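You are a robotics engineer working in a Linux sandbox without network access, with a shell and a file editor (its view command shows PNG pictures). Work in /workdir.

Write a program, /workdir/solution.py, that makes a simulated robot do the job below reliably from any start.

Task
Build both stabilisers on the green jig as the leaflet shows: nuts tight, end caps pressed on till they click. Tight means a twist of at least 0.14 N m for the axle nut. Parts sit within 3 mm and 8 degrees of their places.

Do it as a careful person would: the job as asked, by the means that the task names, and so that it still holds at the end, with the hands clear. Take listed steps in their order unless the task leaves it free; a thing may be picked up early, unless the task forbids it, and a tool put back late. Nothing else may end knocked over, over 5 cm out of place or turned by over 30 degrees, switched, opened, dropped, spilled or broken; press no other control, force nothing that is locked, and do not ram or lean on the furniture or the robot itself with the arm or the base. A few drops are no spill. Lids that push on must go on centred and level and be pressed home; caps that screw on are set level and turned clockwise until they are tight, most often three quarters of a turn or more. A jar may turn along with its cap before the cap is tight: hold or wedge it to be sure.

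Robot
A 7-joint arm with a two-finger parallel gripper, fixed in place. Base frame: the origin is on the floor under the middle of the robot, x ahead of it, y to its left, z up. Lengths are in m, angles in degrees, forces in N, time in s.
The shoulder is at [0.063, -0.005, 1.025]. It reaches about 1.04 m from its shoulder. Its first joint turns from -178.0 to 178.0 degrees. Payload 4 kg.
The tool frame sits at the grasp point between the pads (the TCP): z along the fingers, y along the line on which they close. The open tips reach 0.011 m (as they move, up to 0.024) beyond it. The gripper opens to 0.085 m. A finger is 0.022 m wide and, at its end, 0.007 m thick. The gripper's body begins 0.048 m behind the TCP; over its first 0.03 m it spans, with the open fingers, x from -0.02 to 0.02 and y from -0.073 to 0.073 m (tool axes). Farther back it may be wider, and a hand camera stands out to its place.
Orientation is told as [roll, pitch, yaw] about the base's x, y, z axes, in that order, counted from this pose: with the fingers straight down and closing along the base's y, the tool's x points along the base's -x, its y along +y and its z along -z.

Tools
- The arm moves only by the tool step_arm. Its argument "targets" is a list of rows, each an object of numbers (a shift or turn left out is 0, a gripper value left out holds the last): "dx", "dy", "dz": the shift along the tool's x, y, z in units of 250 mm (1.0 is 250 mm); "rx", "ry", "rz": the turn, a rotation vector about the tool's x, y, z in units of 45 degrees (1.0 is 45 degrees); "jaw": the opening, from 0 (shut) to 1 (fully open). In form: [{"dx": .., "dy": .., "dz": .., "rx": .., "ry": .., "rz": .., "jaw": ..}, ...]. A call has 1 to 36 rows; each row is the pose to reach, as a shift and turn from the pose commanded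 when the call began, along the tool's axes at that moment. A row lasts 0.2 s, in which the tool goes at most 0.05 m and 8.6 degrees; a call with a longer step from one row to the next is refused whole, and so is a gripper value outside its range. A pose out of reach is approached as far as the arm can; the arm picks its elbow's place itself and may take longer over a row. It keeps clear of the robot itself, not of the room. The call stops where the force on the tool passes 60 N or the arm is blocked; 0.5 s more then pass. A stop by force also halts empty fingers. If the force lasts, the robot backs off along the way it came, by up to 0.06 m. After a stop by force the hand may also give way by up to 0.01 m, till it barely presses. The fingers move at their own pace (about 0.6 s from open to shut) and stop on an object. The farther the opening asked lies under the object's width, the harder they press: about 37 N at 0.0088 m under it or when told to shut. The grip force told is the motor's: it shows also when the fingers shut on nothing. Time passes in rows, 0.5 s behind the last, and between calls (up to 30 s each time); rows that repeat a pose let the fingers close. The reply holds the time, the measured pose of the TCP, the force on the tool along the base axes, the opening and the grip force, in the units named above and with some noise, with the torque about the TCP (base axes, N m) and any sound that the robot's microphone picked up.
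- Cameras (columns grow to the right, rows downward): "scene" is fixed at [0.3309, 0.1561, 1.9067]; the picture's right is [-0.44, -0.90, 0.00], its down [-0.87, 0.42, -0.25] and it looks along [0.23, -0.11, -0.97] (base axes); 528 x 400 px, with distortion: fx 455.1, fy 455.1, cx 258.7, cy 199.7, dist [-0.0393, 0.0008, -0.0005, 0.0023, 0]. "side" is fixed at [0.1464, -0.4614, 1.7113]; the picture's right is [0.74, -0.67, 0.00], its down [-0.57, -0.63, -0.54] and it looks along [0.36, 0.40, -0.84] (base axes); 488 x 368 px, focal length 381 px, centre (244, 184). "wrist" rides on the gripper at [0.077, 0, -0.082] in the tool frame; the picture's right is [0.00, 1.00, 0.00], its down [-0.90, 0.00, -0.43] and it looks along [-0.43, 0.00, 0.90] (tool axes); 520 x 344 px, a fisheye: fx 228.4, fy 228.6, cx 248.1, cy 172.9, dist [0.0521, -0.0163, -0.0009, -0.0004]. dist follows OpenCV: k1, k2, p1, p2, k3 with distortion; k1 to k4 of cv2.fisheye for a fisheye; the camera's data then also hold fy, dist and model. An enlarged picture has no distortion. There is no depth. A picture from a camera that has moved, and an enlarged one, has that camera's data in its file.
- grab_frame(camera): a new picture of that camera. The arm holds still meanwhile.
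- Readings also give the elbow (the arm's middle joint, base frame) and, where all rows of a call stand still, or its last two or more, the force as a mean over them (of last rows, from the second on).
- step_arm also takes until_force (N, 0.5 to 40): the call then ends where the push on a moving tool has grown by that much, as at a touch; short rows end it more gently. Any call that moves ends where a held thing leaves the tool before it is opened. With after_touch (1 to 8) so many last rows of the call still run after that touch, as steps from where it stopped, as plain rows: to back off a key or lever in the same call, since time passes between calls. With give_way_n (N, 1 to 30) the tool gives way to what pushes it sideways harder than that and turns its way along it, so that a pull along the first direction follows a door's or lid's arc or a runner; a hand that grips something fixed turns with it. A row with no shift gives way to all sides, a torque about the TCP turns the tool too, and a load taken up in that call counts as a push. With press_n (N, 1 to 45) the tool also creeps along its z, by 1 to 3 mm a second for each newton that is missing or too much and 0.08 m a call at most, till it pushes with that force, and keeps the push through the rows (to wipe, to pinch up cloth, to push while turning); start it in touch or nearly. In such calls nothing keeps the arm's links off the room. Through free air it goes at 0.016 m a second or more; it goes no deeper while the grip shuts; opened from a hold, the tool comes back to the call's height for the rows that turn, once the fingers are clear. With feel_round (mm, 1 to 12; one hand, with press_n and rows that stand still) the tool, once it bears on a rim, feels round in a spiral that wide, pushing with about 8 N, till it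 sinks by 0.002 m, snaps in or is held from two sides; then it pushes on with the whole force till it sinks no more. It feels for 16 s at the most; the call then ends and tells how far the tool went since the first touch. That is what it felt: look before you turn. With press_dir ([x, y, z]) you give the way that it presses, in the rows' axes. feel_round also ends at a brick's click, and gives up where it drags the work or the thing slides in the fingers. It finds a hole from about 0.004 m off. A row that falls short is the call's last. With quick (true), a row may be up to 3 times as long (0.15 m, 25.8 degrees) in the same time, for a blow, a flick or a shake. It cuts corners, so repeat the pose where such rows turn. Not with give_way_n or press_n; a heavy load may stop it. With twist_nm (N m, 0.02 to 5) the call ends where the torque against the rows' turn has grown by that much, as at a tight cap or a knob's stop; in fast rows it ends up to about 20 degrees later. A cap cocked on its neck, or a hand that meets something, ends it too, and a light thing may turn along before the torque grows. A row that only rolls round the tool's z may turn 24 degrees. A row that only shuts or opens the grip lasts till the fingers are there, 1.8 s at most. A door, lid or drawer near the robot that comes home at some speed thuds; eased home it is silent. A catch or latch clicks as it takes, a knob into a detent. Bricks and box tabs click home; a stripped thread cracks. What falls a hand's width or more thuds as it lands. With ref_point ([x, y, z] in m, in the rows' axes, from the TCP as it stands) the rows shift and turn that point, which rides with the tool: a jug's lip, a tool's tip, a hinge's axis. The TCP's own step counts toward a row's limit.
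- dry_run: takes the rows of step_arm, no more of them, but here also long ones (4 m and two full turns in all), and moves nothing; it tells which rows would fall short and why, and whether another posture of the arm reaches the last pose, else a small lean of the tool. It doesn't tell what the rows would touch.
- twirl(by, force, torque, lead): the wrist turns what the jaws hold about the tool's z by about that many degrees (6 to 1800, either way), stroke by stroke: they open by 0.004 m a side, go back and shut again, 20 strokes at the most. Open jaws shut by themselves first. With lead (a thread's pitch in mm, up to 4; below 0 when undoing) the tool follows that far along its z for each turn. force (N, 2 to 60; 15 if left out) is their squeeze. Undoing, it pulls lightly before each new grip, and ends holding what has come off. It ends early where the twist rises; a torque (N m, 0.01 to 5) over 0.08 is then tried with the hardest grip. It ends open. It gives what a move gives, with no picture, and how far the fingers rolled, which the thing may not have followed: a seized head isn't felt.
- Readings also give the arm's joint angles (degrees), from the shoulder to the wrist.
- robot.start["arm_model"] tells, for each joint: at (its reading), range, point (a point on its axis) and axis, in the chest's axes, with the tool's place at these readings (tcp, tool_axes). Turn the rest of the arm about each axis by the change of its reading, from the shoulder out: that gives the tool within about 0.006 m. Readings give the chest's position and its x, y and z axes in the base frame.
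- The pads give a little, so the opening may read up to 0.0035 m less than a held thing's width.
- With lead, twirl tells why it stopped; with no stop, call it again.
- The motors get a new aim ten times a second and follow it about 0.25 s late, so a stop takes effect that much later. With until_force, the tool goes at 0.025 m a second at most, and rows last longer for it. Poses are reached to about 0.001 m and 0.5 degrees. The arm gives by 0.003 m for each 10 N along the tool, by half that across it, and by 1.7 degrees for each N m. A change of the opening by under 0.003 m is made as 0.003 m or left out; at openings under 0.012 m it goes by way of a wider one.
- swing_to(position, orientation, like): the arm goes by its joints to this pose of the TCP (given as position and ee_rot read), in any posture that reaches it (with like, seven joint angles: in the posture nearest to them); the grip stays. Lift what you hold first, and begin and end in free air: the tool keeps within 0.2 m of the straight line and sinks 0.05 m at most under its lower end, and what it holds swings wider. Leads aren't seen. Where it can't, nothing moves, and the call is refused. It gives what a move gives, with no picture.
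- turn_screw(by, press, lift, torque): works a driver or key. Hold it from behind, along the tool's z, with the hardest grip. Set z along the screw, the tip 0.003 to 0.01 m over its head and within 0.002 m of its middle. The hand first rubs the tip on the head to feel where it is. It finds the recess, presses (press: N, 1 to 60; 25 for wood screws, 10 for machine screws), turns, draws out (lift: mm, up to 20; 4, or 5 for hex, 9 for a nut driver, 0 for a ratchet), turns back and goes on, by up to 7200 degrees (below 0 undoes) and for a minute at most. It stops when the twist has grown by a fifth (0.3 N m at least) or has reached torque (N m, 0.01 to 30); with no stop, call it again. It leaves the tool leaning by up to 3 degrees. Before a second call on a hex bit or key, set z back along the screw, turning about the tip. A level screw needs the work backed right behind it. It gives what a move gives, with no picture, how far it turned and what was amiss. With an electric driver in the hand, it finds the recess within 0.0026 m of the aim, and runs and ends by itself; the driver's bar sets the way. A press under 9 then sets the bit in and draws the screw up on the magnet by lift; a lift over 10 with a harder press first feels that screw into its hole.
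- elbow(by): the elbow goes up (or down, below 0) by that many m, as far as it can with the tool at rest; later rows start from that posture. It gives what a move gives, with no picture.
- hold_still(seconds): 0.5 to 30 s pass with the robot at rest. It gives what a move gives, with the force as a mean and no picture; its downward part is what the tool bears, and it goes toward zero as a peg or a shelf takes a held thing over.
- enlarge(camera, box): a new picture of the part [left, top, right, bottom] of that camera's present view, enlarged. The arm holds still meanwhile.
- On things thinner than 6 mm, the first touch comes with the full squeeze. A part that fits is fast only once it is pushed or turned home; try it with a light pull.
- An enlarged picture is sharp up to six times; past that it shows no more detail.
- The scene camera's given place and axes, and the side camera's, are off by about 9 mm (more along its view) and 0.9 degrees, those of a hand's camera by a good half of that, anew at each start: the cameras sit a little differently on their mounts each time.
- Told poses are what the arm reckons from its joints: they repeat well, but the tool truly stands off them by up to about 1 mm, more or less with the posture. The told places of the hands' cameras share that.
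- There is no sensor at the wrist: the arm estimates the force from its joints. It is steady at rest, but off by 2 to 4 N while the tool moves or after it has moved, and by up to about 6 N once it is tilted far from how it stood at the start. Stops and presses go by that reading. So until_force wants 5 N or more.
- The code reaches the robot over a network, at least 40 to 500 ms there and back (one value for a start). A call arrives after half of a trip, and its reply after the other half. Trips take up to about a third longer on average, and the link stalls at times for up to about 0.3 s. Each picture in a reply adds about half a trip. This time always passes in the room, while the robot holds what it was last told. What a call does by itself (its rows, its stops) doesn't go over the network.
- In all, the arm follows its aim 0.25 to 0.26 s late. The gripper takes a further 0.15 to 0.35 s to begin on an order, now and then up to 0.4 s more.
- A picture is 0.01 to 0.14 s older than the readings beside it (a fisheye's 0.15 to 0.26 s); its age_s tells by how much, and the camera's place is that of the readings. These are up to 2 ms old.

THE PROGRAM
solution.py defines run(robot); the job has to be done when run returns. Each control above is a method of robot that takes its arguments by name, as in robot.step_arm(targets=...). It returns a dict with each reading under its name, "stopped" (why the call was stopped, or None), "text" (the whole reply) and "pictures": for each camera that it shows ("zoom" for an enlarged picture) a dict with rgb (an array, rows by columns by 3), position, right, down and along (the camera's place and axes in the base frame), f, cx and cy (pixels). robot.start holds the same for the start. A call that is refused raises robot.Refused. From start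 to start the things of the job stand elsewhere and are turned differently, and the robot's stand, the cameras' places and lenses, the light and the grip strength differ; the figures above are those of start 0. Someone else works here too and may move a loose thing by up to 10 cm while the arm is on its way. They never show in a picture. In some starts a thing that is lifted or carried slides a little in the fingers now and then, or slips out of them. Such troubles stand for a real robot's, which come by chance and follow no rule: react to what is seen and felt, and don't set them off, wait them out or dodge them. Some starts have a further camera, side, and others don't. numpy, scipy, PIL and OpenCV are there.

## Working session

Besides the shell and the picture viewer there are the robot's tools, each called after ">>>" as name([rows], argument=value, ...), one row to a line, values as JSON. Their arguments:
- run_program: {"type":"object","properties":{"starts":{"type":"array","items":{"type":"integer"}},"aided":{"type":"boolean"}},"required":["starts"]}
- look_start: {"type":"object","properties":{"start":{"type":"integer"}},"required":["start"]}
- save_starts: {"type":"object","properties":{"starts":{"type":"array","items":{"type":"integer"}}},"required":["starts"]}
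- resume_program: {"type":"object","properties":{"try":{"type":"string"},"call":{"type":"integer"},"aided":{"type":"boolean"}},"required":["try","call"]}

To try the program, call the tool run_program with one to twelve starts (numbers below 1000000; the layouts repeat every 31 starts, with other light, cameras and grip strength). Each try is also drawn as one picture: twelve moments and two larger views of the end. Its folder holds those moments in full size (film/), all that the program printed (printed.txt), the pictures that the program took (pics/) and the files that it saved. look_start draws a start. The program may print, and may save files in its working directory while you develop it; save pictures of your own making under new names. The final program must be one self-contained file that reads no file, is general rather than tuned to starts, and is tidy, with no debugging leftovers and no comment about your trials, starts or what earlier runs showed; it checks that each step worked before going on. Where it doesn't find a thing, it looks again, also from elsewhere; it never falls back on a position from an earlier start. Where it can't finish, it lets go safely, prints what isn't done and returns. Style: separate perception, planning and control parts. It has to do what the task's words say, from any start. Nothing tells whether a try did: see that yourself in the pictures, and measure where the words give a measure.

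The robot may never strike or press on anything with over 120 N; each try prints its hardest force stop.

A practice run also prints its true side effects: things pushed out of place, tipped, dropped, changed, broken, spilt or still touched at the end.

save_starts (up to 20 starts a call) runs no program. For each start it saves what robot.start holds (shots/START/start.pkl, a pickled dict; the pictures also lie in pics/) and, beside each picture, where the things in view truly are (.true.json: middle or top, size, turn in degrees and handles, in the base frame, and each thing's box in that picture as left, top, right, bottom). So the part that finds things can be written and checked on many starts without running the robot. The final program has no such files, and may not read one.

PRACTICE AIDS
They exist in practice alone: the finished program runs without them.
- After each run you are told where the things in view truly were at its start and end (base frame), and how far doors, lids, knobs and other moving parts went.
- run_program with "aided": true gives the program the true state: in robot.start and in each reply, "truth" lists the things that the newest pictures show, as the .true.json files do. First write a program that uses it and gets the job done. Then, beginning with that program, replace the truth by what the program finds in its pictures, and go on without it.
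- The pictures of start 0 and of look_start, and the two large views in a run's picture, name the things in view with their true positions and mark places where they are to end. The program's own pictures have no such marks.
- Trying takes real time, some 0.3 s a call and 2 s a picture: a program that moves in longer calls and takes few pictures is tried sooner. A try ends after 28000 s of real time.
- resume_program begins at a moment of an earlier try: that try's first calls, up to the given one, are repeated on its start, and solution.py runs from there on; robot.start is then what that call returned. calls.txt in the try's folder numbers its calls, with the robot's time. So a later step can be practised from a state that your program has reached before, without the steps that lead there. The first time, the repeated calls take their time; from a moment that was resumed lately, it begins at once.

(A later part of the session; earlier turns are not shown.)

```bash
cd /workdir && cat src/65_cell.py src/70_job.py
```

```text
class Mishap(Exception):
    """Something went wrong that another try may mend."""


class GiveUp(Exception):
    """The job cannot be finished."""


class Cell:
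    """The arm, its camera and what is known of the scene, with the ways to get about and look round."""

    def __init__(self, robot):
        self.arm = Arm(robot)
        self.camera = Camera(robot, self.arm)
        self.scene = Scene()
        self.reach = Reach(robot.start)
        self.planner = Planner(self.reach, self.scene)
        self.held = None  # the grasp of the part in the fingers
        self.lost_at = None  # where a part was last known to be before it went missing

    def check_hold(self):
        if self.held and self.arm.opening < 0.6 * self.held.width:
            name, self.held, self.lost_at = self.held.kind.name, None, self.arm.pose[:3, 3]
            raise Mishap(f"the {name} slipped out of the fingers")

    def travel(self, goal):
        arm, held = self.arm, self.held
        if goal is None:
            raise Mishap("a pose is out of reach")
        if abs(arm.joints[2]) > 50:
            arm.raise_elbow()
        load = placed(held.part, held.kind.shape.hull[::10]) if held else np.zeros((0, 3))
        for _ in range(3):
            path = self.planner.route(arm.aim, arm.joints[-1], goal, arm.opening if held else FULL_OPENING, load)
            arrived = arm.follow(path, step=30 if held else 45, opening=None if held else FULL_OPENING)
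            self.check_hold()
            if arrived:
                return
            self.unwind()
        raise Mishap("the arm was held up on its way")

    def unwind(self):
        """Go up to a high place in the arm's plainest posture."""
        arm, reach = self.arm, self.reach
        arm.rise(max(reach.shoulder[2] - arm.aim[2, 3], 1))
        bearing = reach.bearing(arm.pose[:3, 3])
        arm.swing_to(reach.pose_at((bearing, 400, 310, 0, -25, 0)), like=(bearing, 14, 0, 94, 0, 47, 0))
        self.check_hold()

    def view_from(self, point, distance, roll=0.0, lean=-20.0):
        self.travel(self.planner.viewpoint(self.camera.mount, point, distance, roll, lean))

    def find_jig(self):
        self.unwind()
        for bearing in (5, 40, -30, 75, -65, 22, -12):
            self.travel(self.reach.pose_at((bearing, 400, 330, 0, -32, 0)))
            ahead = placed(self.arm.pose @ self.camera.mount, (0, -20, 400))
            self.scene.jig = find_jig(self.camera.look(ahead, 500))
            if self.scene.jig is not None:
                return
        raise GiveUp("the jig was not found")

    def sight_sockets(self):
        sockets, sightings = [self.scene.jig @ shift(x, y) for x, y in SOCKETS], []
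        for number, distance, roll, lean in [(0, 200, 80, 0), (0, 200, 0, -30), (0, 280, -80, -10),
                                             (1, 200, -80, 0), (1, 280, 0, 0), (1, 200, 80, -25)]:
            self.view_from(sockets[number][:3, 3], distance, roll, lean)
            for seen in (number,) if roll else (0, 1):
                view = self.camera.look(sockets[seen][:3, 3], 40)
                pose = slide([view], SOCKET, sockets[seen], 24, 1)[1]
                share, pose = refine([view], SOCKET, pose, (9, 9, 9, 1, 1, 5), reach=2)
                if share > 0.5:
                    sightings.append((view, seen, pose))
        return sightings

    def calibrate(self):
        """Measure the sockets, the camera's true place and its colour cast."""
        scene, camera = self.scene, self.camera
        for _ in range(3):
            self.find_jig()
            sightings = self.sight_sockets()
            if len(sightings) < 5:
                continue
            correction, sockets, misfit = calibrate(sightings)
            if misfit > 0.5:
                continue
            camera.correction, camera.gains = camera.correction @ correction, camera.gains * white_balance(sightings)
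            scene.jig = np.mean(sockets, axis=0) @ shift(y=-SOCKETS[0][1])
            scene.stations = [Station(name, socket, raised(socket, BOLT_LENGTH))
                              for name, socket in zip(("left", "right"), sockets)]
            if len(sightings) >= 7:
                return
        raise GiveUp("the jig's sockets could not be measured")

    def photograph(self, x, ys, lean=-15.0):
        """Pictures of the bench at these places in the jig's frame, from one viewpoint."""
        jig = self.scene.jig
        points = placed(jig, [(x, y, -PLATE_HEIGHT) for y in ys])
        middle = points.mean(0)
        self.view_from(middle, 400, wrapped(heading(jig[:3, 1]) - self.reach.bearing(middle)), lean)
        return [self.camera.look(point, 130) for point in points]

    def take_stock(self, views):
        """Find afresh the loose parts that these views should show."""
        scene = self.scene

        def in_view(part):
            points = placed(part.pose, part.kind.shape.hull[::20])
            return np.any([view.shows(view.project(points)) for view in views], axis=0).mean() > 0.9

        scene.loose = [part for part in scene.loose if not in_view(part)]
        scene.loose += find_parts(views, scene)

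    def survey(self, attempt=0):
        """Look over the whole bench; each further attempt does so from other viewpoints."""
        scene = self.scene
        start, ys, lean = [(540, (-180, 10), -15), (450, (-200, -20, 160), -40), (600, (-170, 20), 10)][attempt]
        views = [view for x in np.linspace(start, -start, 7) for view in self.photograph(x, ys, lean)]
        if len(scene.boards) < 2:
            scene.boards = list(filter(None, (find_board(views, scene.jig, side) for side in (-1, 1))))
            scene.spots = bare_spots(views, scene.jig)
        self.take_stock(views)

    def choose(self, kind, station):
        """A loose part of this kind for the station; it is searched for if need be."""
        scene = self.scene
        if self.lost_at is not None:
            (x, y, _), self.lost_at = placed(inverse(scene.jig), self.lost_at), None
            self.take_stock(self.photograph(x, (y - 50, y + 50)))
        for attempt in range(4):
            parts = [part for part in scene.loose if part.kind is kind]
            if parts:
                return min(parts, key=lambda part: norm(part.middle - station.tip[:3, 3]) + 1000 * part.failures)
            if attempt < 3:
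                self.survey(attempt)
        raise GiveUp(f"no loose {kind.name} was found")


# ======================================================================================
# Control: handling the parts
# ======================================================================================

class Handler(Cell):
    """Picks parts up and sets them down."""

    def look_at(self, part):
        return self.camera.look(part.middle, part.kind.shape.radius + 15)

    def examine(self, part):
        """Measure the part from the side and then from above its grasp, where the hand stays."""
        scene, planner, shape = self.scene, self.planner, part.kind.shape
        grasp = planner.grasp(part)
        roll = self.reach.coordinates(grasp.tool)[5] if grasp else 0
        self.view_from(part.middle, 190 + shape.radius, roll - np.copysign(70, roll), 0)
        views = [self.look_at(part)]
        if grasp:
            gap = planner.hand_gap(scene.terrain(), grasp.tool, FULL_OPENING, FULL_OPENING, margin=18)
            self.travel(raised(grasp.tool, max(55 + 0.6 * shape.radius, 26 - gap)))
        else:
            self.view_from(part.middle, 190 + shape.radius)
        views.append(self.look_at(part))
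        for view in views:
            view.screens += [(other.kind.shape, other.pose) for other in scene.loose + scene.fitted
                             if other is not part and norm(other.middle - part.middle) < 2 * other.kind.shape.radius]
        fit = pinpoint(views, part)
        scene.loose.remove(part)
        if fit.score < 0.45:
            others = find_parts(views, scene, {part.kind: 1})
            fit = max([fit] + [pinpoint(views, other) for other in others], key=lambda found: found.score)
        if fit.score < 0.3:
            self.lost_at = part.middle
            raise Mishap(f"the {part.kind.name} is no longer where it was seen")
        part.pose = fit.pose
        scene.loose.append(part)

    def pick(self, part):
        arm, name = self.arm, part.kind.name
        self.examine(part)
        part.failures += 1
        grasp = self.planner.grasp(part)
        if grasp is None:
            raise Mishap(f"the fingers have no room round the {name}")
        above = raised(grasp.tool, max(arm.aim[2, 3] - grasp.tool[2, 3], 55))
        if norm(motion_values(inverse(arm.aim) @ above)) > 8:
            self.travel(above)
        arm.move(above, opening=grasp.opening, rest=3)
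        if arm.ease(raised(grasp.tool, 12)):
            arm.ease(grasp.tool)
        if arm.stopped:
            arm.rise(1.2)
        if arm.pose[2, 3] < grasp.tool[2, 3] + 3.5:
            arm.set_jaws(0)
        if not part.kind.width - 4 < arm.opening < grasp.width + 3:
            self.lost_at = part.middle
            self.let_go(grasp.opening)
            raise Mishap(f"the fingers missed the {name}")
        # The pads centre the part between them, but it keeps its place along them.
        grasp.part = small_motion(motion_values(inverse(arm.pose) @ grasp.tool) * (1, 0, 1, 0, 1, 0)) @ grasp.part
        self.held = grasp
        self.scene.loose.remove(part)
        arm.rise(30, step=10)
        self.check_hold()

    def measure_hold(self, also=()):
        """See how the held part sits in the fingers. Gives the view, which takes in these points too."""
        held, shape = self.held, self.held.kind.shape
        points = np.array([placed(self.arm.pose @ held.part, shape.middle), *also])
        views = [self.camera.look(points.mean(0), shape.radius + 16)]
        self.check_hold()
        fit = find_held(views, held.kind, views[0].tool @ held.part)
        if held.kind is BOLT:
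            views.append(self.camera.look(fit.pose[:3, 3], 15))
            fit.pose = turned_to_head(views[1:], fit.pose)
        if fit.score > 0.3:
            held.part = inverse(views[0].tool) @ fit.pose
        views[-1].screens.append((shape, fit.pose))
        return views[-1]

    def let_go(self, opening):
        self.arm.set_jaws(opening)
        self.held = None
        self.arm.rise(60, step=15)

    def set_down(self):
        """Leave the held part on a free spot, from where it can be taken with a better grasp."""
        for last in (False, True):
            tool, part = self.planner.set_down(self.held) or (None, None)
            if tool is None:
                raise GiveUp(f"there is no place to set the {self.held.kind.name} down")
            self.travel(raised(tool, 35))
            if not last:
                self.measure_hold()
        if not self.arm.ease(raised(tool, -0.5), touching=True):
            self.check_hold()
            self.arm.rise(1)
        self.let_go(self.held.width + 14)
        self.scene.loose.append(part)


class Builder(Handler):
    """Fits parts on the jig."""

    def fetch(self, kind, station):
        """Get a part of this kind into the fingers in such a way that it can be fitted."""
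        part = self.choose(kind, station)
        for _ in range(4):
            self.pick(part)
            if self.held.allows_fitting():
                return
            self.set_down()
            part = self.scene.loose[-1]
        raise Mishap(f"the {kind.name} could not be stood upright")

    def track_tip(self, station, view, reach):
        """Measure the top of the station's bolt. Tells whether it was seen."""
        pose = slide([view], BOLT_TIP, station.tip, reach, 0.4)[1]
        share, pose = refine([view], BOLT_TIP, pose, (2, 2, 0, 0, 0, 0))
        seen = share > 0.3 and norm((pose - station.socket)[:2, 3]) < 4
        if seen:
            station.tip = pose
        return seen

    def hover(self, station, height, rim):
        """Hold the part above the station and measure both. Gives the tool's pose for the seated part."""
        kind = self.held.kind

        def delivery():
            tool = self.planner.delivery(self.held, raised(station.tip, height - BOLT_LENGTH))
            if tool is None:
                raise Mishap(f"the {kind.name} cannot be fitted as it is held")
            return tool

        tool = delivery()
        seat = tool @ self.held.part
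        self.travel(raised(tool, rim - height + 30))
        view = self.measure_hold([station.tip[:3, 3]] if kind.shape.radius < 30 else ())
        if not self.held.allows_fitting(12):
            raise Mishap(f"the {kind.name} has swivelled in the fingers")
        if kind is BOLT:
            share, socket = refine([view], SOCKET, station.socket, (1, 1, 0, 0, 0, 0))
            if share > 0.5:
                station.tip = raised(socket, BOLT_LENGTH)
        elif kind is not WHEEL:
            self.track_tip(station, view, 0.8)
        if kind in (BOLT, BRACKET):
            axes = seat[:3, :3]
        else:
            axes = levelled(tool @ self.held.part)[:3, :3]
        return frame(axes, placed(station.tip, (0, 0, height - BOLT_LENGTH))) @ inverse(self.held.part)

    def enter(self, at_rim, twists):
        """Take the part just past a rim, wiggling it if it bears on that. Tells whether it went in."""
        arm = self.arm
        for height in (9, 2):
            if arm.aim[2, 3] > at_rim[2, 3] + height and not arm.ease(raised(at_rim, height)):
                self.check_hold()
                return False
        arm.move(raised(at_rim, -4.5), step=1.1, rest=1, touching=True)
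        for radius, twist in zip((0.6, 1.1, 1.7, 0.7), twists):
            self.check_hold()
            if arm.pose[2, 3] > at_rim[2, 3] - 3.4:
                arm.wiggle((at_rim @ self.held.part)[:3, 3], radius, twist)
        return arm.pose[2, 3] < at_rim[2, 3] - 3.4

    def place(self, station, height):
        """Put the held part on the station's bolt, or the bolt into its socket. Gives its seat."""
        arm, held = self.arm, self.held
        rims = {BOLT: [SOCKET_HEIGHT], WHEEL: [BOLT_LENGTH, height + BUSH.height],
                BRACKET: [BOLT_LENGTH, PIN_TOP - BRACKET_RISE]}.get(held.kind, [BOLT_LENGTH])
        twists = {BOLT: (3, 6, 6, 8), BRACKET: (0.7, 1.2, 2)}.get(held.kind, (0, 0, 0))
        for _ in range(3):
            tool = self.hover(station, height, rims[0])
            arm.move(raised(tool, max(rims[0] - height + 20, arm.aim[2, 3] - tool[2, 3] - 10)), step=10)
            if all(self.enter(raised(tool, rim - height), twists) for rim in rims):
                break
            arm.move(raised(tool, rims[0] - height + 30), step=5)
        else:
            raise Mishap(f"the {held.kind.name} would not go on")
        gap = self.planner.hand_gap(self.scene.terrain(), tool, held.width + 5, held.width + 12)
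        if not arm.ease(raised(tool, np.clip(1 - gap, 0, rims[-1] - height - 4.5)), touching=True):
            arm.rise(0.5, touching=True)
        self.let_go(held.width + 12)
        return tool @ held.part

    def inspect(self, kind, station, seat):
        """Look at the station. Gives the part if it is on there, else None."""
        self.travel(frame(self.arm.aim[:3, :3], placed(station.tip, (0, 0, 50 + 0.5 * kind.shape.radius))))
        points = np.array([placed(seat, kind.shape.middle), station.tip[:3, 3]])
        view = self.camera.look(points.mean(0), kind.shape.radius + 0.3 * norm(points[1] - points[0]) + 8)
        if kind is BOLT:
            return Part(BOLT, seat) if self.track_tip(station, view, 3) else None
        if kind is not CAP:
            self.track_tip(station, view, 3)
        view.screens.append((BOLT.shape, raised(station.tip, -BOLT_LENGTH)))
        part = find_on_bolt(view, kind, seat)
        return part if part.score > 0.3 else None

    def over_bolt(self, station, yaws):
        """The easiest pose with the tool straight above the bolt and its TCP at the plate."""
        poses = [shift(*placed(station.tip, (0, 0, -BOLT_LENGTH))) @ leaning(yaw, 0) for yaw in yaws]
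        return min(poses, key=lambda pose: self.reach.strain(raised(pose, BOLT_LENGTH)))

    def tighten(self, nut, station, seat):
        arm = self.arm
        for _ in range(3):
            tool = self.over_bolt(station, heading(nut.pose[:3, 0]) + np.arange(30, 360, 60))
            grip = raised(tool, seat[2, 3] - tool[2, 3] + tip_reach(NUT.width) + 2.5)
            self.travel(raised(grip, 45))
            arm.set_jaws(NUT.width + 12)
            left = nut.pose[2, 3] - seat[2, 3]
            for _ in range(4):
                level = swing(arm.aim[:3, 2], -UP) @ arm.aim[:3, :3]
                arm.ease(frame(level, grip[:3, 3] + np.clip(left, 0, 4) * UP))
                arm.twirl(THREAD_LEAD, TIGHTENING_TORQUE)
                left -= 3
                if arm.stopped:
                    break
            tight = "torque asked" in (arm.stopped or "")
            arm.rise(40, step=15)
            nut = self.inspect(NUT, station, seat) or nut
            if tight and nut.pose[2, 3] < seat[2, 3] + 2:
                return nut
        raise GiveUp(f"the {station.name} nut could not be tightened")

    def click(self, cap, station, seat):
        """Press the cap home with the shut fingers."""
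        arm = self.arm
        for force in (28, 40):
            tool = self.over_bolt(station, range(0, 360, 30))
            touch = raised(tool, cap.pose[2, 3] - tool[2, 3] + CAP.height + tip_reach(0))
            self.travel(raised(touch, 30))
            arm.set_jaws(0)
            arm.ease(raised(touch, -3))
            heard = arm.report
            arm.press(force)
            heard += arm.report
            arm.rise(30, step=15)
            cap = self.inspect(CAP, station, seat)
            if cap is None:
                self.lost_at = seat[:3, 3]
                raise Mishap("the cap came off the bolt")
            if "snap" in heard or "click" in heard:
                return cap
        if cap.pose[2, 3] > seat[2, 3] + 1.5:
            raise GiveUp(f"the {station.name} cap did not click home")
        return cap

    def fit(self, kind, height, station):
        self.fetch(kind, station)
        seat = self.place(station, height)
        part = self.inspect(kind, station, seat)
        if part is None:
            self.lost_at = seat[:3, 3]
            raise Mishap(f"the {kind.name} is not on the jig")
        self.scene.fitted.append(Part(kind, seat))
        if kind is NUT:
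            self.tighten(part, station, seat)
        elif kind is CAP:
            self.click(part, station, seat)


# ======================================================================================
# The job
# ======================================================================================

def persist(builder, action, *arguments, tries=8):
    """Do the action, beginning it again after each mishap."""
    for _ in range(tries):
        try:
            if builder.held:
                builder.set_down()
            return action(*arguments)
        except (Mishap, builder.arm.robot.Refused) as mishap:
            print(f"Trying again: {mishap}.")
    raise GiveUp("too many tries went wrong")


def run(robot):
    builder = Builder(robot)
    todo = [(kind, height, number) for kind, height in STEPS for number in range(len(SOCKETS))]
    try:
        persist(builder, builder.calibrate)
        persist(builder, builder.survey)
        while todo:
            kind, height, number = todo[0]
            persist(builder, builder.fit, kind, height, builder.scene.stations[number])
            todo.pop(0)
        print("Both stabilisers are built.")
    except GiveUp as reason:
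        print(f"Stopped, because {reason}. Not done:", ", ".join(f"{kind.name} {number + 1}" for kind, _, number in todo))
    builder.arm.rise(80)
```

```bash
cd /workdir && cat exp/devhead.py exp/short.py tools/dev.py tools/show.py tools/lg.sh tools/det.py tools/mont.py; ls runs; ls tmp
```

```text
import pickle as _pk, time as _time, sys as _sys, re as _re, traceback as _tb
_LOG=open('log.txt','w'); _T0=_time.time(); _VF=open('views.pkl','wb'); _EF=open('events.pkl','wb')
np.set_printoptions(precision=1,suppress=True,linewidth=200)
class _S: t=0; n=0; call=0; cell=None
def log(*a): print(f'[{_time.time()-_T0:.0f} t{_S.t:.0f} c{_S.call} v{_S.n-1}]',*[f'{x:.2f}' if isinstance(x,(float,np.floating)) else x for x in a],file=_LOG,flush=True)
def _ev(**k): _pk.dump(k,_EF); _EF.flush()
def _snap(sc): return dict(jig=sc.jig,boards=[(1 if s is board_shape(1) else -1,p) for s,p in sc.boards],spots=sc.spots,loose=[(p.kind.name,p.pose) for p in sc.loose],fitted=[(p.kind.name,p.pose) for p in sc.fitted],stations=[(s.name,s.socket,s.tip) for s in sc.stations])
def _j(p): return placed(inverse(_S.cell.scene.jig),p)
def _rel(a,b): return np.r_[b[:3,3]-a[:3,3],motion_values(b@inverse(a))[3:]]
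def _wrap(owner,name,after,before=None):
    f=owner[name] if isinstance(owner,dict) else getattr(owner,name)
    def _w(*a,**k):
        b=before(*a,**k) if before else None
        r=f(*a,**k)
        if after: after(r,b,*a,**k)
        return r
    owner.__setitem__(name,_w) if isinstance(owner,dict) else setattr(owner,name,_w)
def _a(v,b,self,*a):
    f=_sys._getframe(2)
    while f.f_code.co_name in('look','<lambda>','_w','look_at'): f=f.f_back
    v.n=_S.n; _S.n+=1; _S.call+=1; c=_S.cell
    _pk.dump(dict(pose=v.pose,tool=v.tool,focal=v.focal,centre=v.centre,tag=f.f_code.co_name,args=a,opening=self.arm.opening,joints=self.arm.joints,corr=self.correction,mount=self.given_mount,gains=self.gains,call=_S.call,scene=_snap(c.scene)),_VF); _VF.flush()
_wrap(Camera,'look',_a)
def _a(r,b,self,reply):
    _S.t=reply['t']; _S.call+=hasattr(self,'aim')
    x=' | '.join(l for l in reply['text'].split('\n') if not l.startswith(('t:','position','ee_rot','elbow','chest','joint','wrist_force','moment','grip_width','finger_force','mean force','pictures')))
    if x and hasattr(self,'aim'): log('   said:',x[:260],self.force,'op',self.opening)
_wrap(Arm,'_read',_a)
_wrap(Cell,'__init__',None,lambda self,r: setattr(_S,'cell',self))
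_wrap(Cell,'unwind',lambda r,b,s: log('unwind',b,s.arm.joints),lambda s:s.arm.joints)
_wrap(Arm,'raise_elbow',lambda r,b,s: log('elbow',b,s.joints),lambda s:s.joints)
_wrap(Arm,'wiggle',lambda r,b,s,p,ra,tw: log('   wiggle',ra,tw,'dz',s.pose[2,3]-b,s.force),lambda s,*a:s.pose[2,3])
G=globals()
_wrap(G,'calibrate',lambda r,b,s: log('cal',len(s),motion_values(r[0]),r[2]))
def _pp(p): return f"{p.kind.name} {p.score:.2f}"+(f"/t{tilt_of(p.pose):.0f}" if tilt_of(p.pose)>3 else '')+f"@{','.join(str(int(x)) for x in _j(p.middle)[:2])}"
_wrap(G,'find_parts',lambda r,b,v,*a: log('found',len(v),'views',len(r),' '.join(map(_pp,r))))
def _a(r,b,views,part,*a): log(' pinpoint',_pp(r),'z',_j(r.pose[:3,3])[2],r.middle-part.middle); _ev(what='pinpoint',views=[v.n for v in views],kind=r.kind.name,guess=part.pose,pose=r.pose,score=r.score)
_wrap(G,'pinpoint',_a)
def _a(r,b,views,kind,e,*a): T=inverse(views[0].tool); log(' held',kind.name,r.score,_rel(T@e,T@r.pose)); _ev(what='held',views=[v.n for v in views],kind=kind.name,guess=e,pose=r.pose,score=r.score)
_wrap(G,'find_held',_a)
def _a(r,b,view,kind,e,*a): log(' onbolt',kind.name,r.score,_rel(e,r.pose)); _ev(what='onbolt',views=[view.n],kind=kind.name,guess=e,pose=r.pose,score=r.score)
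_wrap(G,'find_on_bolt',_a)
_wrap(G,'turned_to_head',lambda r,b,v,p,*a: log('  head',heading((inverse(p)@r)[:3,0])))
def _a(r,b,views,shape,pose,*a,**k):
    if shape in (BOLT_TIP,SOCKET) and _S.cell.scene.stations:
        n='tip' if shape is BOLT_TIP else 'socket'; log('  '+n,r[0],min(((r[1]-s.socket)[:2,3] for s in _S.cell.scene.stations),key=norm)); _ev(what=n,views=[v.n for v in views],kind=n,guess=pose,pose=r[1],score=r[0])
_wrap(G,'refine',_a)
_wrap(Handler,'pick',lambda r,b,s,p: log(' picked lean',s.held.lean,s.held.part[:3,3],'op',s.arm.opening,s.arm.squeeze,s.arm.joints))
_wrap(Handler,'set_down',lambda r,b,s: log(' set down',_pp(s.scene.loose[-1])))
_wrap(Handler,'let_go',None,lambda s,o,*a: s.held and log('  let go at',_j((s.arm.pose@s.held.part)[:3,3]),'tilt',tilt_of(s.arm.pose@s.held.part),s.arm.force))
_wrap(Builder,'enter',lambda r,b,s,t,*a: log('  enter',r,(s.arm.pose@s.held.part-t@s.held.part)[:3,3],s.arm.force))
_wrap(Builder,'fit',None,lambda s,k,h,st: log('FIT',k.name,st.name))
Mishap.__init__=lambda s,m: log('MISHAP',m)
GiveUp.__init__=lambda s,m: log('GIVEUP',m)
_run=run
def run(robot):
    try: _run(robot)
    except BaseException: log('CRASH',_tb.format_exc()); raise
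    log('END')
def _skip(self,nut,station,seat): pass
Builder.tighten=_skip
_fit=Builder.fit
def _fit2(self,kind,height,station):
    if kind is not CAP: return _fit(self,kind,height,station)
    log('FIT cap (fetch only)'); self.fetch(kind,station); self.set_down(); self.scene.fitted.append(self.scene.loose.pop())
Builder.fit=_fit2
import glob,json,os,pickle,sys
for f in sorted(glob.glob('/workdir/src/*.py')):
    exec(compile(open(f).read(),f,'exec'))
np.set_printoptions(precision=2,suppress=True,linewidth=170)
def load(f,corr=np.eye(4)):
    c=json.load(open(f[:-3]+'json')); rgb=cv2.imread(f)[...,::-1].copy()
    R=Rotation.from_matrix(np.array([c['right'],c['down'],c['along']]).T).as_matrix()
    return View(rgb,frame(R,np.array(c['position'])*1000)@corr,c['f'],(c['cx']-.5,c['cy']-.5))
def overlay(view,items,k=1,text=None,screened=True):
    im=cv2.resize(np.clip(view.rgb[...,::-1],0,255).astype(np.uint8),None,fx=k,fy=k,interpolation=cv2.INTER_CUBIC)
    for shape,pose in items:
        o=Outline(view,shape,pose,screened)
        if len(o.points)==0: continue
        px,_=o.drawn(pose); _,_,off,cl=o.measure(pose,3)
        for p,a,c in zip(px,off,cl):
            q=np.round((p+.5)*k-.5).astype(int)
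            cv2.circle(im,(int(q[0]),int(q[1])),1 if k>=3.5 else 0,(0,255,0) if abs(a)<1.8 and c>.4 else (255,0,255),-1)
    if text: cv2.putText(im,text,(3,14),0,.45,(0,255,255),1)
    return im
def sheet(ims,out,cols=4):
    h=max(i.shape[0] for i in ims);w=max(i.shape[1] for i in ims)
    M=np.zeros((h*((len(ims)+cols-1)//cols),w*min(cols,len(ims)),3),np.uint8)
    for k,i in enumerate(ims): M[k//cols*h:k//cols*h+i.shape[0],k%cols*w:k%cols*w+i.shape[1]]=i
    cv2.imwrite(out,M)
def loadrun(run):
    D=pickle.load(open(f'/workdir/runs/{run}/views.pkl','rb')); F=sorted(glob.glob(f'/workdir/runs/{run}/pics/*zoom.png'),key=lambda f:int(f.split('/')[-1].split('_')[0]))
    out=[]
    for d,f in zip(D,F):
        v=View(cv2.imread(f)[...,::-1].copy(),d['pose'],d['focal'],d['centre']); v.tool=d['tool']; v.d=d; v.tag=d['tag']; v.file=f; out.append(v)
    return out
def truth_pose(t):
    return shift(*(1000*np.array(t['centre'])))@turn('z',t['yaw'])
def calib006(run):
    V=loadrun(run); T=pickle.load(open(f'/workdir/runs/{run}/truth.pkl','rb'))
    j=[t for t in T if 'jig' in t['name']][0]
    J=shift(1000*j['centre'][0],1000*j['centre'][1],762)@turn('z',j['yaw'])
    D=[]
    for i,v in enumerate([v for v in V if v.tag=='cal']):
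        m,P=slide(v,SOCKET,J@shift(*SOCKETS[i%2],7.5),15,.7); q,P=refine([v],SOCKET,P,[5,5,5,1,1,5])
        o=Outline(v,SOCKET,P); px,n,off,cl=o.measure(P,3); k=(cl>.5)&(abs(off)<1.5)
        D.append((v,v.pose.copy(),o.points[k],px[k],n[k],i%2))
    def res(x):
        out=[]
        for v,p0,pts,px,n,i in D:
            v.pose=p0@small_motion(x[:6]); P=J@shift(*x[6:9])@turn('z',x[9])@shift(x[10]*(2*i-1),-48,7.5)
            out.append(((v.project(placed(P,pts))-px)*n).sum(1)*v.pixel_size(P[:3,3])); v.pose=p0
        return np.concatenate(out)
    o=least_squares(res,np.r_[np.zeros(10),72])
    print(run,o.x,np.sqrt(np.mean(o.fun**2)))
    for v in V: v.pose=v.pose@small_motion(o.x[:6])
    return V,T,J@shift(*o.x[6:9])@turn('z',o.x[9])
from scipy.spatial import cKDTree
def fitdims(make,x0,cases,slack=[3,3,3,2,2,5],iters=4,reach=6):
    x=np.array(x0,float); poses=[c[1] for c in cases]
    for it in range(iters):
        S=make(*x); obs=[]
        for i,(vs,_) in enumerate(cases):
            q,poses[i]=refine(vs,S,poses[i],slack)
            for v in vs:
                o=Outline(v,S,poses[i]); px,n,off,cl=o.measure(poses[i],reach if it<iters-2 else 3); obs.append((v,i,px[cl>.5]))
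        def res(y):
            S=make(*y[:len(x)]); out=[]
            for v,i,px in obs:
                P=shift(*y[len(x)+3*i:len(x)+3*i+3])@poses[i]
                d,n=Outline(v,S,P,False).drawn(P); k=cKDTree(d).query(px)[1]
                out.append(np.abs(((px-d[k])*n[k]).sum(1)))
            return np.r_[np.concatenate(out),(y[:len(x)]-x0)*.3]
        y0=np.r_[x,np.zeros(3*len(cases))]
        def jac(y):
            r=res(y); return np.array([np.clip((res(y+.01*e)-r)/.01,-20,20) for e in np.eye(len(y))]).T
        o=least_squares(res,y0,jac,loss='soft_l1',f_scale=.7,max_nfev=5); x=o.x[:len(x)]
        poses=[shift(*o.x[len(x)+3*i:len(x)+3*i+3])@p for i,p in enumerate(poses)]
    return x,poses
def run006(s):
    C=pickle.load(open('/workdir/tmp/cal006.pkl','rb'))[s]; V=loadrun(f'006_start{s}')
    for v,d in zip(V,C[0]): v.pose=d['pose']
    return V,pickle.load(open(f'/workdir/runs/006_start{s}/truth.pkl','rb')),C[1]
S11=(31,32,33,36,37,38,41,44,45,46,49)
def run011(s):
    r=f'011_start{s}'; L=lambda n:pickle.load(open(f'/workdir/runs/{r}/{n}.pkl','rb'))
    return [v for v in loadrun(r) if v.tag=='survey'],L('truth'),L('jig')
def balanced(V,J):
    ring=np.array([(x+14*np.cos(a),y+14*np.sin(a),7.5) for x,y in SOCKETS for a in np.arange(0,6.2,.2)]); c=[]
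    for v in V:
        px=v.project(placed(J,ring)); px=px[v.shows(px)]
        if len(px) and v.tag.startswith('survey'): c.append(v.colours(px[None])[0])
    g=115/np.median(np.vstack(c),0); out=[]
    for v in V:
        w=View((v.rgb*g).astype(np.float32),v.pose,v.focal,v.centre); w.tool,w.d,w.tag,w.file=v.tool,v.d,v.tag,v.file
        o=int(round(v.d.get('opening',85))); w.screens=[(finger_shape(o,o),w.tool)]; out.append(w)
    return out
def run011(s):
    r=f'011_start{s}'; L=lambda n:pickle.load(open(f'/workdir/runs/{r}/{n}.pkl','rb'))
    return [v for v in balanced(loadrun(r),L('jig')) if v.tag=='survey'],L('truth'),L('jig')
def mosaic(V,J,items=(),z=-10,k=1.4,labels=()):
    xs,ys=np.meshgrid(np.arange(-640,640,1/k),np.arange(140,-300,-1/k)); P=placed(J,np.dstack([xs,ys,np.full(xs.shape,z)]))
    M=np.zeros(xs.shape+(3,),np.uint8); best=np.full(xs.shape,1e9)
    for v in V:
        px=v.project(P).astype(np.float32); d=np.abs(px-260).max(-1); im=cv2.remap(overlay(v,items),px[...,0],px[...,1],cv2.INTER_LINEAR)
        m=(d<best)&(d<259); M[m]=im[m]; best[m]=d[m]
    for t,p in labels:
        q=placed(inverse(J),p); cv2.putText(M,t,(int((q[0]+640)*k)-20,int((140-q[1])*k)-18),0,.42,(0,255,255),1)
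    return M
import time,collections
ALL=collections.Counter([k for k,_ in STEPS]*2)
def scene011(s):
    V,T,J=run011(s); sc=Scene(); sc.jig=J; sc.boards=list(zip([board_shape(-1),board_shape(1)],pickle.load(open('/workdir/tmp/boards.pkl','rb'))[s])); sc.sockets=[J@shift(x,y) for x,y in SOCKETS]
    return V,T,sc
exec(open('/workdir/tools/dev.py').read())
import re
# show.py pattern scale cols run[:a:b]...
pat,k,cols=sys.argv[1],float(sys.argv[2]),int(sys.argv[3]); ims=[]
for r in sys.argv[4:]:
    r,*ab=r.split(':'); ab=[int(x) for x in ab] or [0,9999]
    for i,v in enumerate(loadrun(r)):
        if re.search(pat,v.tag) and ab[0]<=i<=ab[-1]:
            im=cv2.resize(v.rgb[...,::-1],None,fx=k,fy=k,interpolation=cv2.INTER_AREA); cv2.putText(im,f'{i} {v.tag}',(3,14),0,.45,(0,255,255),1); ims.append(im)
sheet(ims,'/workdir/tmp/a.png',cols)
#!/bin/sh
sed -E 's/^\[[0-9]+ /[/; s/the force on the tool changed by as much as was asked/FORCE/; s/stopped in row/stop/' /workdir/runs/$1/log.txt | tr -s ' ' | cut -c1-${2:-200}
exec(open('/workdir/tools/dev.py').read())
for s in map(int,sys.argv[1:]):
    V,T,sc=scene011(s); t=time.time(); F=find_parts(V,sc); out=[]
    for k in ALL:
        rest=[p.score for p,se,sd in find_parts.pool if p.kind is k and se.is_open(sd)]
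        o=[]
        for p in F:
            if p.kind is k:
                d=[1000*np.array(x['centre'])-p.middle for x in T if k.name in x['name']]; d=min(d,key=norm) if d else np.zeros(3)
                o.append(f"{p.score:.2f}"+(f"/t{tilt_of(p.pose):.0f}" if tilt_of(p.pose)>3 else '')+(f"/e{np.round(d).astype(int)}" if 3<norm(d)<60 else ''))
        out.append(f"{k.name} {' '.join(o)} ({max(rest+[0]):.2f})")
    print(s,f'{time.time()-t:.0f}s',len(F),' | '.join(out),flush=True)
    cv2.imwrite(f'/workdir/tmp/mos{s}.png',mosaic(V,sc.jig,[(p.kind.shape,p.pose) for p in F],labels=[(f'{p.kind.name} {p.score:.2f}',p.middle) for p in F]))
    pickle.dump([(p.kind.name,p.pose) for p in F],open(f'/workdir/tmp/found{s}.pkl','wb'))
import sys
from PIL import Image, ImageDraw
def mont(files,out,cols=2,scale=1.0,label=True):
    ims=[Image.open(f).convert('RGB') for f in files]
    ims=[i.resize((int(i.width*scale),int(i.height*scale)),Image.LANCZOS) for i in ims]
    w=max(i.width for i in ims);h=max(i.height for i in ims)
    rows=(len(ims)+cols-1)//cols
    M=Image.new('RGB',(w*cols,h*rows))
    for k,i in enumerate(ims):
        M.paste(i,((k%cols)*w,(k//cols)*h))
        if label: ImageDraw.Draw(M).text(((k%cols)*w+3,(k//cols)*h+3),'/'.join(files[k].split('/')[-3::2]),fill=(255,255,0))
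    M.save(out)
if __name__=='__main__':
    mont(sys.argv[4:],sys.argv[1],int(sys.argv[2]),float(sys.argv[3]))
002_start0
003_start0
004_start0
004_start12
004_start17
004_start3
005_start0
005_start3
006_start10
006_start13
006_start15
006_start19
006_start7
007_start3
008_start3
008_start9
009_start12
009_start3
009_start9
010_start3
010_start9
011_start31
011_start32
011_start33
011_start36
011_start37
011_start38
011_start41
011_start44
011_start45
011_start46
011_start49
012_start34
012_start40
012_start44
012_start46
a.png
b.png
boards.pkl
cal.py
cal006.pkl
cal2.py
dims.py
found31.pkl
found32.pkl
found33.pkl
found36.pkl
found37.pkl
found38.pkl
found41.pkl
found44.pkl
found45.pkl
found46.pkl
mos31.png
mos32.png
mos33.png
mos36.png
mos37.png
mos38.png
mos41.png
mos44.png
mos45.png
mos46.png
o1
o2
p
t.py
```

```bash
cd /workdir && ls runs/012_start44 runs/012_start44/film; tools/lg.sh 012_start44 220 | grep -n -A22 "FIT cap" | head -50; sed -n '498,512p' runs/012_start44/calls.txt | cut -c1-260
```

```text
runs/012_start44:
calls.txt
events.pkl
film
film.png
log.txt
pics
printed.txt
solution.py
views.pkl

runs/012_start44/film:
00_0s.png
01_23s.png
02_64s.png
03_118s.png
04_154s.png
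05_219s.png
06_275s.png
07_379s.png
08_470s.png
09_581s.png
10_798s.png
11_842s.png
169:[t754 c493 v96] FIT cap (fetch only)
170-[t762 c499 v98] pinpoint cap 0.57@43,-194 z -22.43 [ 0.6 0.6 -0.2]
171-[t772 c505 v98] MISHAP the cap slipped out of the fingers
172:[t772 c505 v98] FIT cap (fetch only)
173-[t774 c506 v98] said: heard: thud, thud, thud, thud [-1.8 0.4 -0.6] op 85.20
174-[t775 c509 v100] found 2 views 0 
175-[t784 c515 v102] pinpoint cap 0.65@299,-184 z -10.61 [ 0.7 0.2 -0.4]
176-[t794 c521 v102] picked lean 0.00 [ 0.1 0. 26.4] op 17.50 37.80 [ 5.4 43. -17.7 93.4 16.4 46.4 36.7]
177-[t799 c524 v103] held cap 0.51 [ 0.1 0.3 -2.2 0. -1.5 0. ]
178-[t804 c526 v103] said: stop 1: FORCE; the commanded pose now lies on the row's line, as far along as the tool got [-0.7 -0.2 0.7] op 17.50
179-[t805 c527 v103] let go at [ 0.2 -139.9 -19.8] tilt 0.06 [-0.5 -0.2 0.1]
180-[t808 c529 v103] set down cap 1.00@0,-140
181:[t808 c529 v103] FIT cap (fetch only)
182-[t833 c557 v117] found 14 views 0 
183-[t841 c562 v120] CRASH Traceback (most recent call last):
184- File "solution.py", line 1817, in run
185- try: _run(robot)
186- ~~~~^^^^^^^
187- File "solution.py", line 1754, in run
188- persist(builder, builder.fit, kind, height, builder.scene.stations[number])
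189- ~~~~~~~^^^^^^^^^^^^^^^^^^^^^^^^^^^^^^^^^^^^^^^^^^^^^^^^^^^^^^^^^^^^^^^^^^^^
190- File "solution.py", line 1740, in persist
191- return action(*arguments)
192- File "solution.py", line 1825, in _fit2
193: log('FIT cap (fetch only)'); self.fetch(kind,station); self.set_down(); self.scene.fitted.append(self.scene.loose.pop())
194- ~~~~~~~~~~^^^^^^^^^^^^^^
195- File "solution.py", line 1573, in fetch
196- part = self.choose(kind, station)
197- File "solution.py", line 1463, in choose
198- self.survey(attempt)
199- ~~~~~~~~~~~^^^^^^^^^
200- File "solution.py", line 1446, in survey
201- views = [view for x in np.linspace(start, -start, 7) for view in self.photograph(x, ys, lean)]
202- ~~~~~~~~~~~~~~~^^^^^^^^^^^^^
203- File "solution.py", line 1428, in photograph
204- self.view_from(middle, 400, wrapped(heading(jig[:3, 1]) - self.reach.bearing(middle)), lean)
205- ~~~~~~~~~~~~~~^^^^^^^^^^^^^^^^^^^^^^^^^^^^^^^^^^^^^^^^^^^^^^^^^^^^^^^^^^^^^^^^^^^^^^^^^^^^^^
206- File "solution.py", line 1379, in view_from
207- self.travel(self.planner.viewpoint(self.camera.mount, point, distance, roll, lean))
208- ~~~~~~~~~~~^^^^^^^^^^^^^^^^^^^^^^^^^^^^^^^^^^^^^^^^^^^^^^^^^^^^^^^^^^^^^^^^^^^^^^^^
209- File "solution.py", line 1359, in travel
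210- arm.raise_elbow()
211- ~~~~~~~~~~~~~~~^^
212- File "solution.py", line 1773, in _w
213- b=before(*a,**k) if before else None
214- ~~~~~~^^^^^^^^
215- File "solution.py", line 1791, in <lambda>
498 762.3 s hold_still
499 762.5 s enlarge
500 764.1 s step_arm
501 765.5 s step_arm
502 768.2 s step_arm
503 769.3 s step_arm
504 770.7 s step_arm
505 772.0 s step_arm
506 774.0 s step_arm
507 775.1 s hold_still
508 775.2 s enlarge
509 775.4 s enlarge
510 778.5 s step_arm
511 779.6 s hold_still
512 779.8 s enlarge
```

```bash
cd /workdir && for s in 34 40 44 46; do echo == $s; tools/lg.sh 012_start$s 220 | grep -B3 -A3 "slipped out" | head -40; done
```

```text
== 34
== 40
[t274 c155 v41] FIT wheel left
[t283 c161 v43] pinpoint wheel 0.74@-470,-103 z -9.23 [ 0.3 -0.2 -0. ]
[t297 c167 v43] said: stop 4: the held thing left the tool; the commanded pose is now the measured one [ 2.5 -0.4 -1.6] op 0.00
[t297 c167 v43] MISHAP the wheel slipped out of the fingers
[t297 c167 v43] FIT wheel left
[t300 c171 v45] found 2 views 1 wheel 0.80@-470,-103
[t312 c177 v47] pinpoint wheel 0.74@-470,-103 z -9.34 [0.2 0. 0.4]
--
[t802 c475 v95] pinpoint nut 0.87@384,-229 z -22.21 [ 0.3 -0.2 -0.2]
[t812 c480 v95] picked lean -0.10 [-0.7 0. 24.8] op 16.80 42.70 [-1.2 43.3 2.3 92.9 -2.7 44.1 50.8]
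[t813 c481 v95] said: stop 4: the held thing left the tool; the commanded pose is now the measured one [ 2.4 -0.3 -1.6] op 0.00
[t813 c481 v95] MISHAP the nut slipped out of the fingers
[t813 c481 v95] FIT nut right
[t817 c485 v97] found 2 views 1 nut 0.85@385,-229
[t828 c491 v99] pinpoint nut 0.89@385,-229 z -21.62 [ 0.3 -0.1 0.4]
== 44
[t552 c353 v72] FIT bracket right
[t560 c359 v74] pinpoint bracket 0.75@200,-112 z 1.41 [0.3 0.7 1.5]
[t570 c364 v74] said: stop 4: the held thing left the tool; the commanded pose is now the measured one [-0.2 -0.5 -1.7] op 0.00
[t570 c364 v74] MISHAP the bracket slipped out of the fingers
[t570 c364 v74] FIT bracket right
[t573 c368 v76] found 2 views 3 bracket 0.87@200,-112 washer 0.92@294,-121 cap 0.63@298,-185
[t582 c374 v78] pinpoint bracket 0.75@200,-112 z 1.52 [ 0.6 -0. 0.4]
--
[t754 c493 v96] onbolt nut 0.86 [ 0.8 0.4 10.7 -0.3 0.1 -0.1]
[t754 c493 v96] FIT cap (fetch only)
[t762 c499 v98] pinpoint cap 0.57@43,-194 z -22.43 [ 0.6 0.6 -0.2]
[t772 c505 v98] MISHAP the cap slipped out of the fingers
[t772 c505 v98] FIT cap (fetch only)
[t774 c506 v98] said: heard: thud, thud, thud, thud [-1.8 0.4 -0.6] op 85.20
[t775 c509 v100] found 2 views 0 
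== 46
[t520 c247 v70] held bolt 0.53 [ 1. 0.5 0.2 -0.1 0.2 -0.1]
[t520 c248 v71] head -30.00
[t526 c250 v71] said: stop 1: the held thing left the tool; the commanded pose is now the measured one [-0.2 -1.3 -0.4] op 0.00
[t526 c250 v71] MISHAP the bolt slipped out of the fingers
[t526 c250 v71] FIT bolt left
[t531 c254 v73] found 2 views 2 nut 0.69@-23,-235 bolt 0.49/t94@-16,-141
[t546 c260 v75] head -0.00
```

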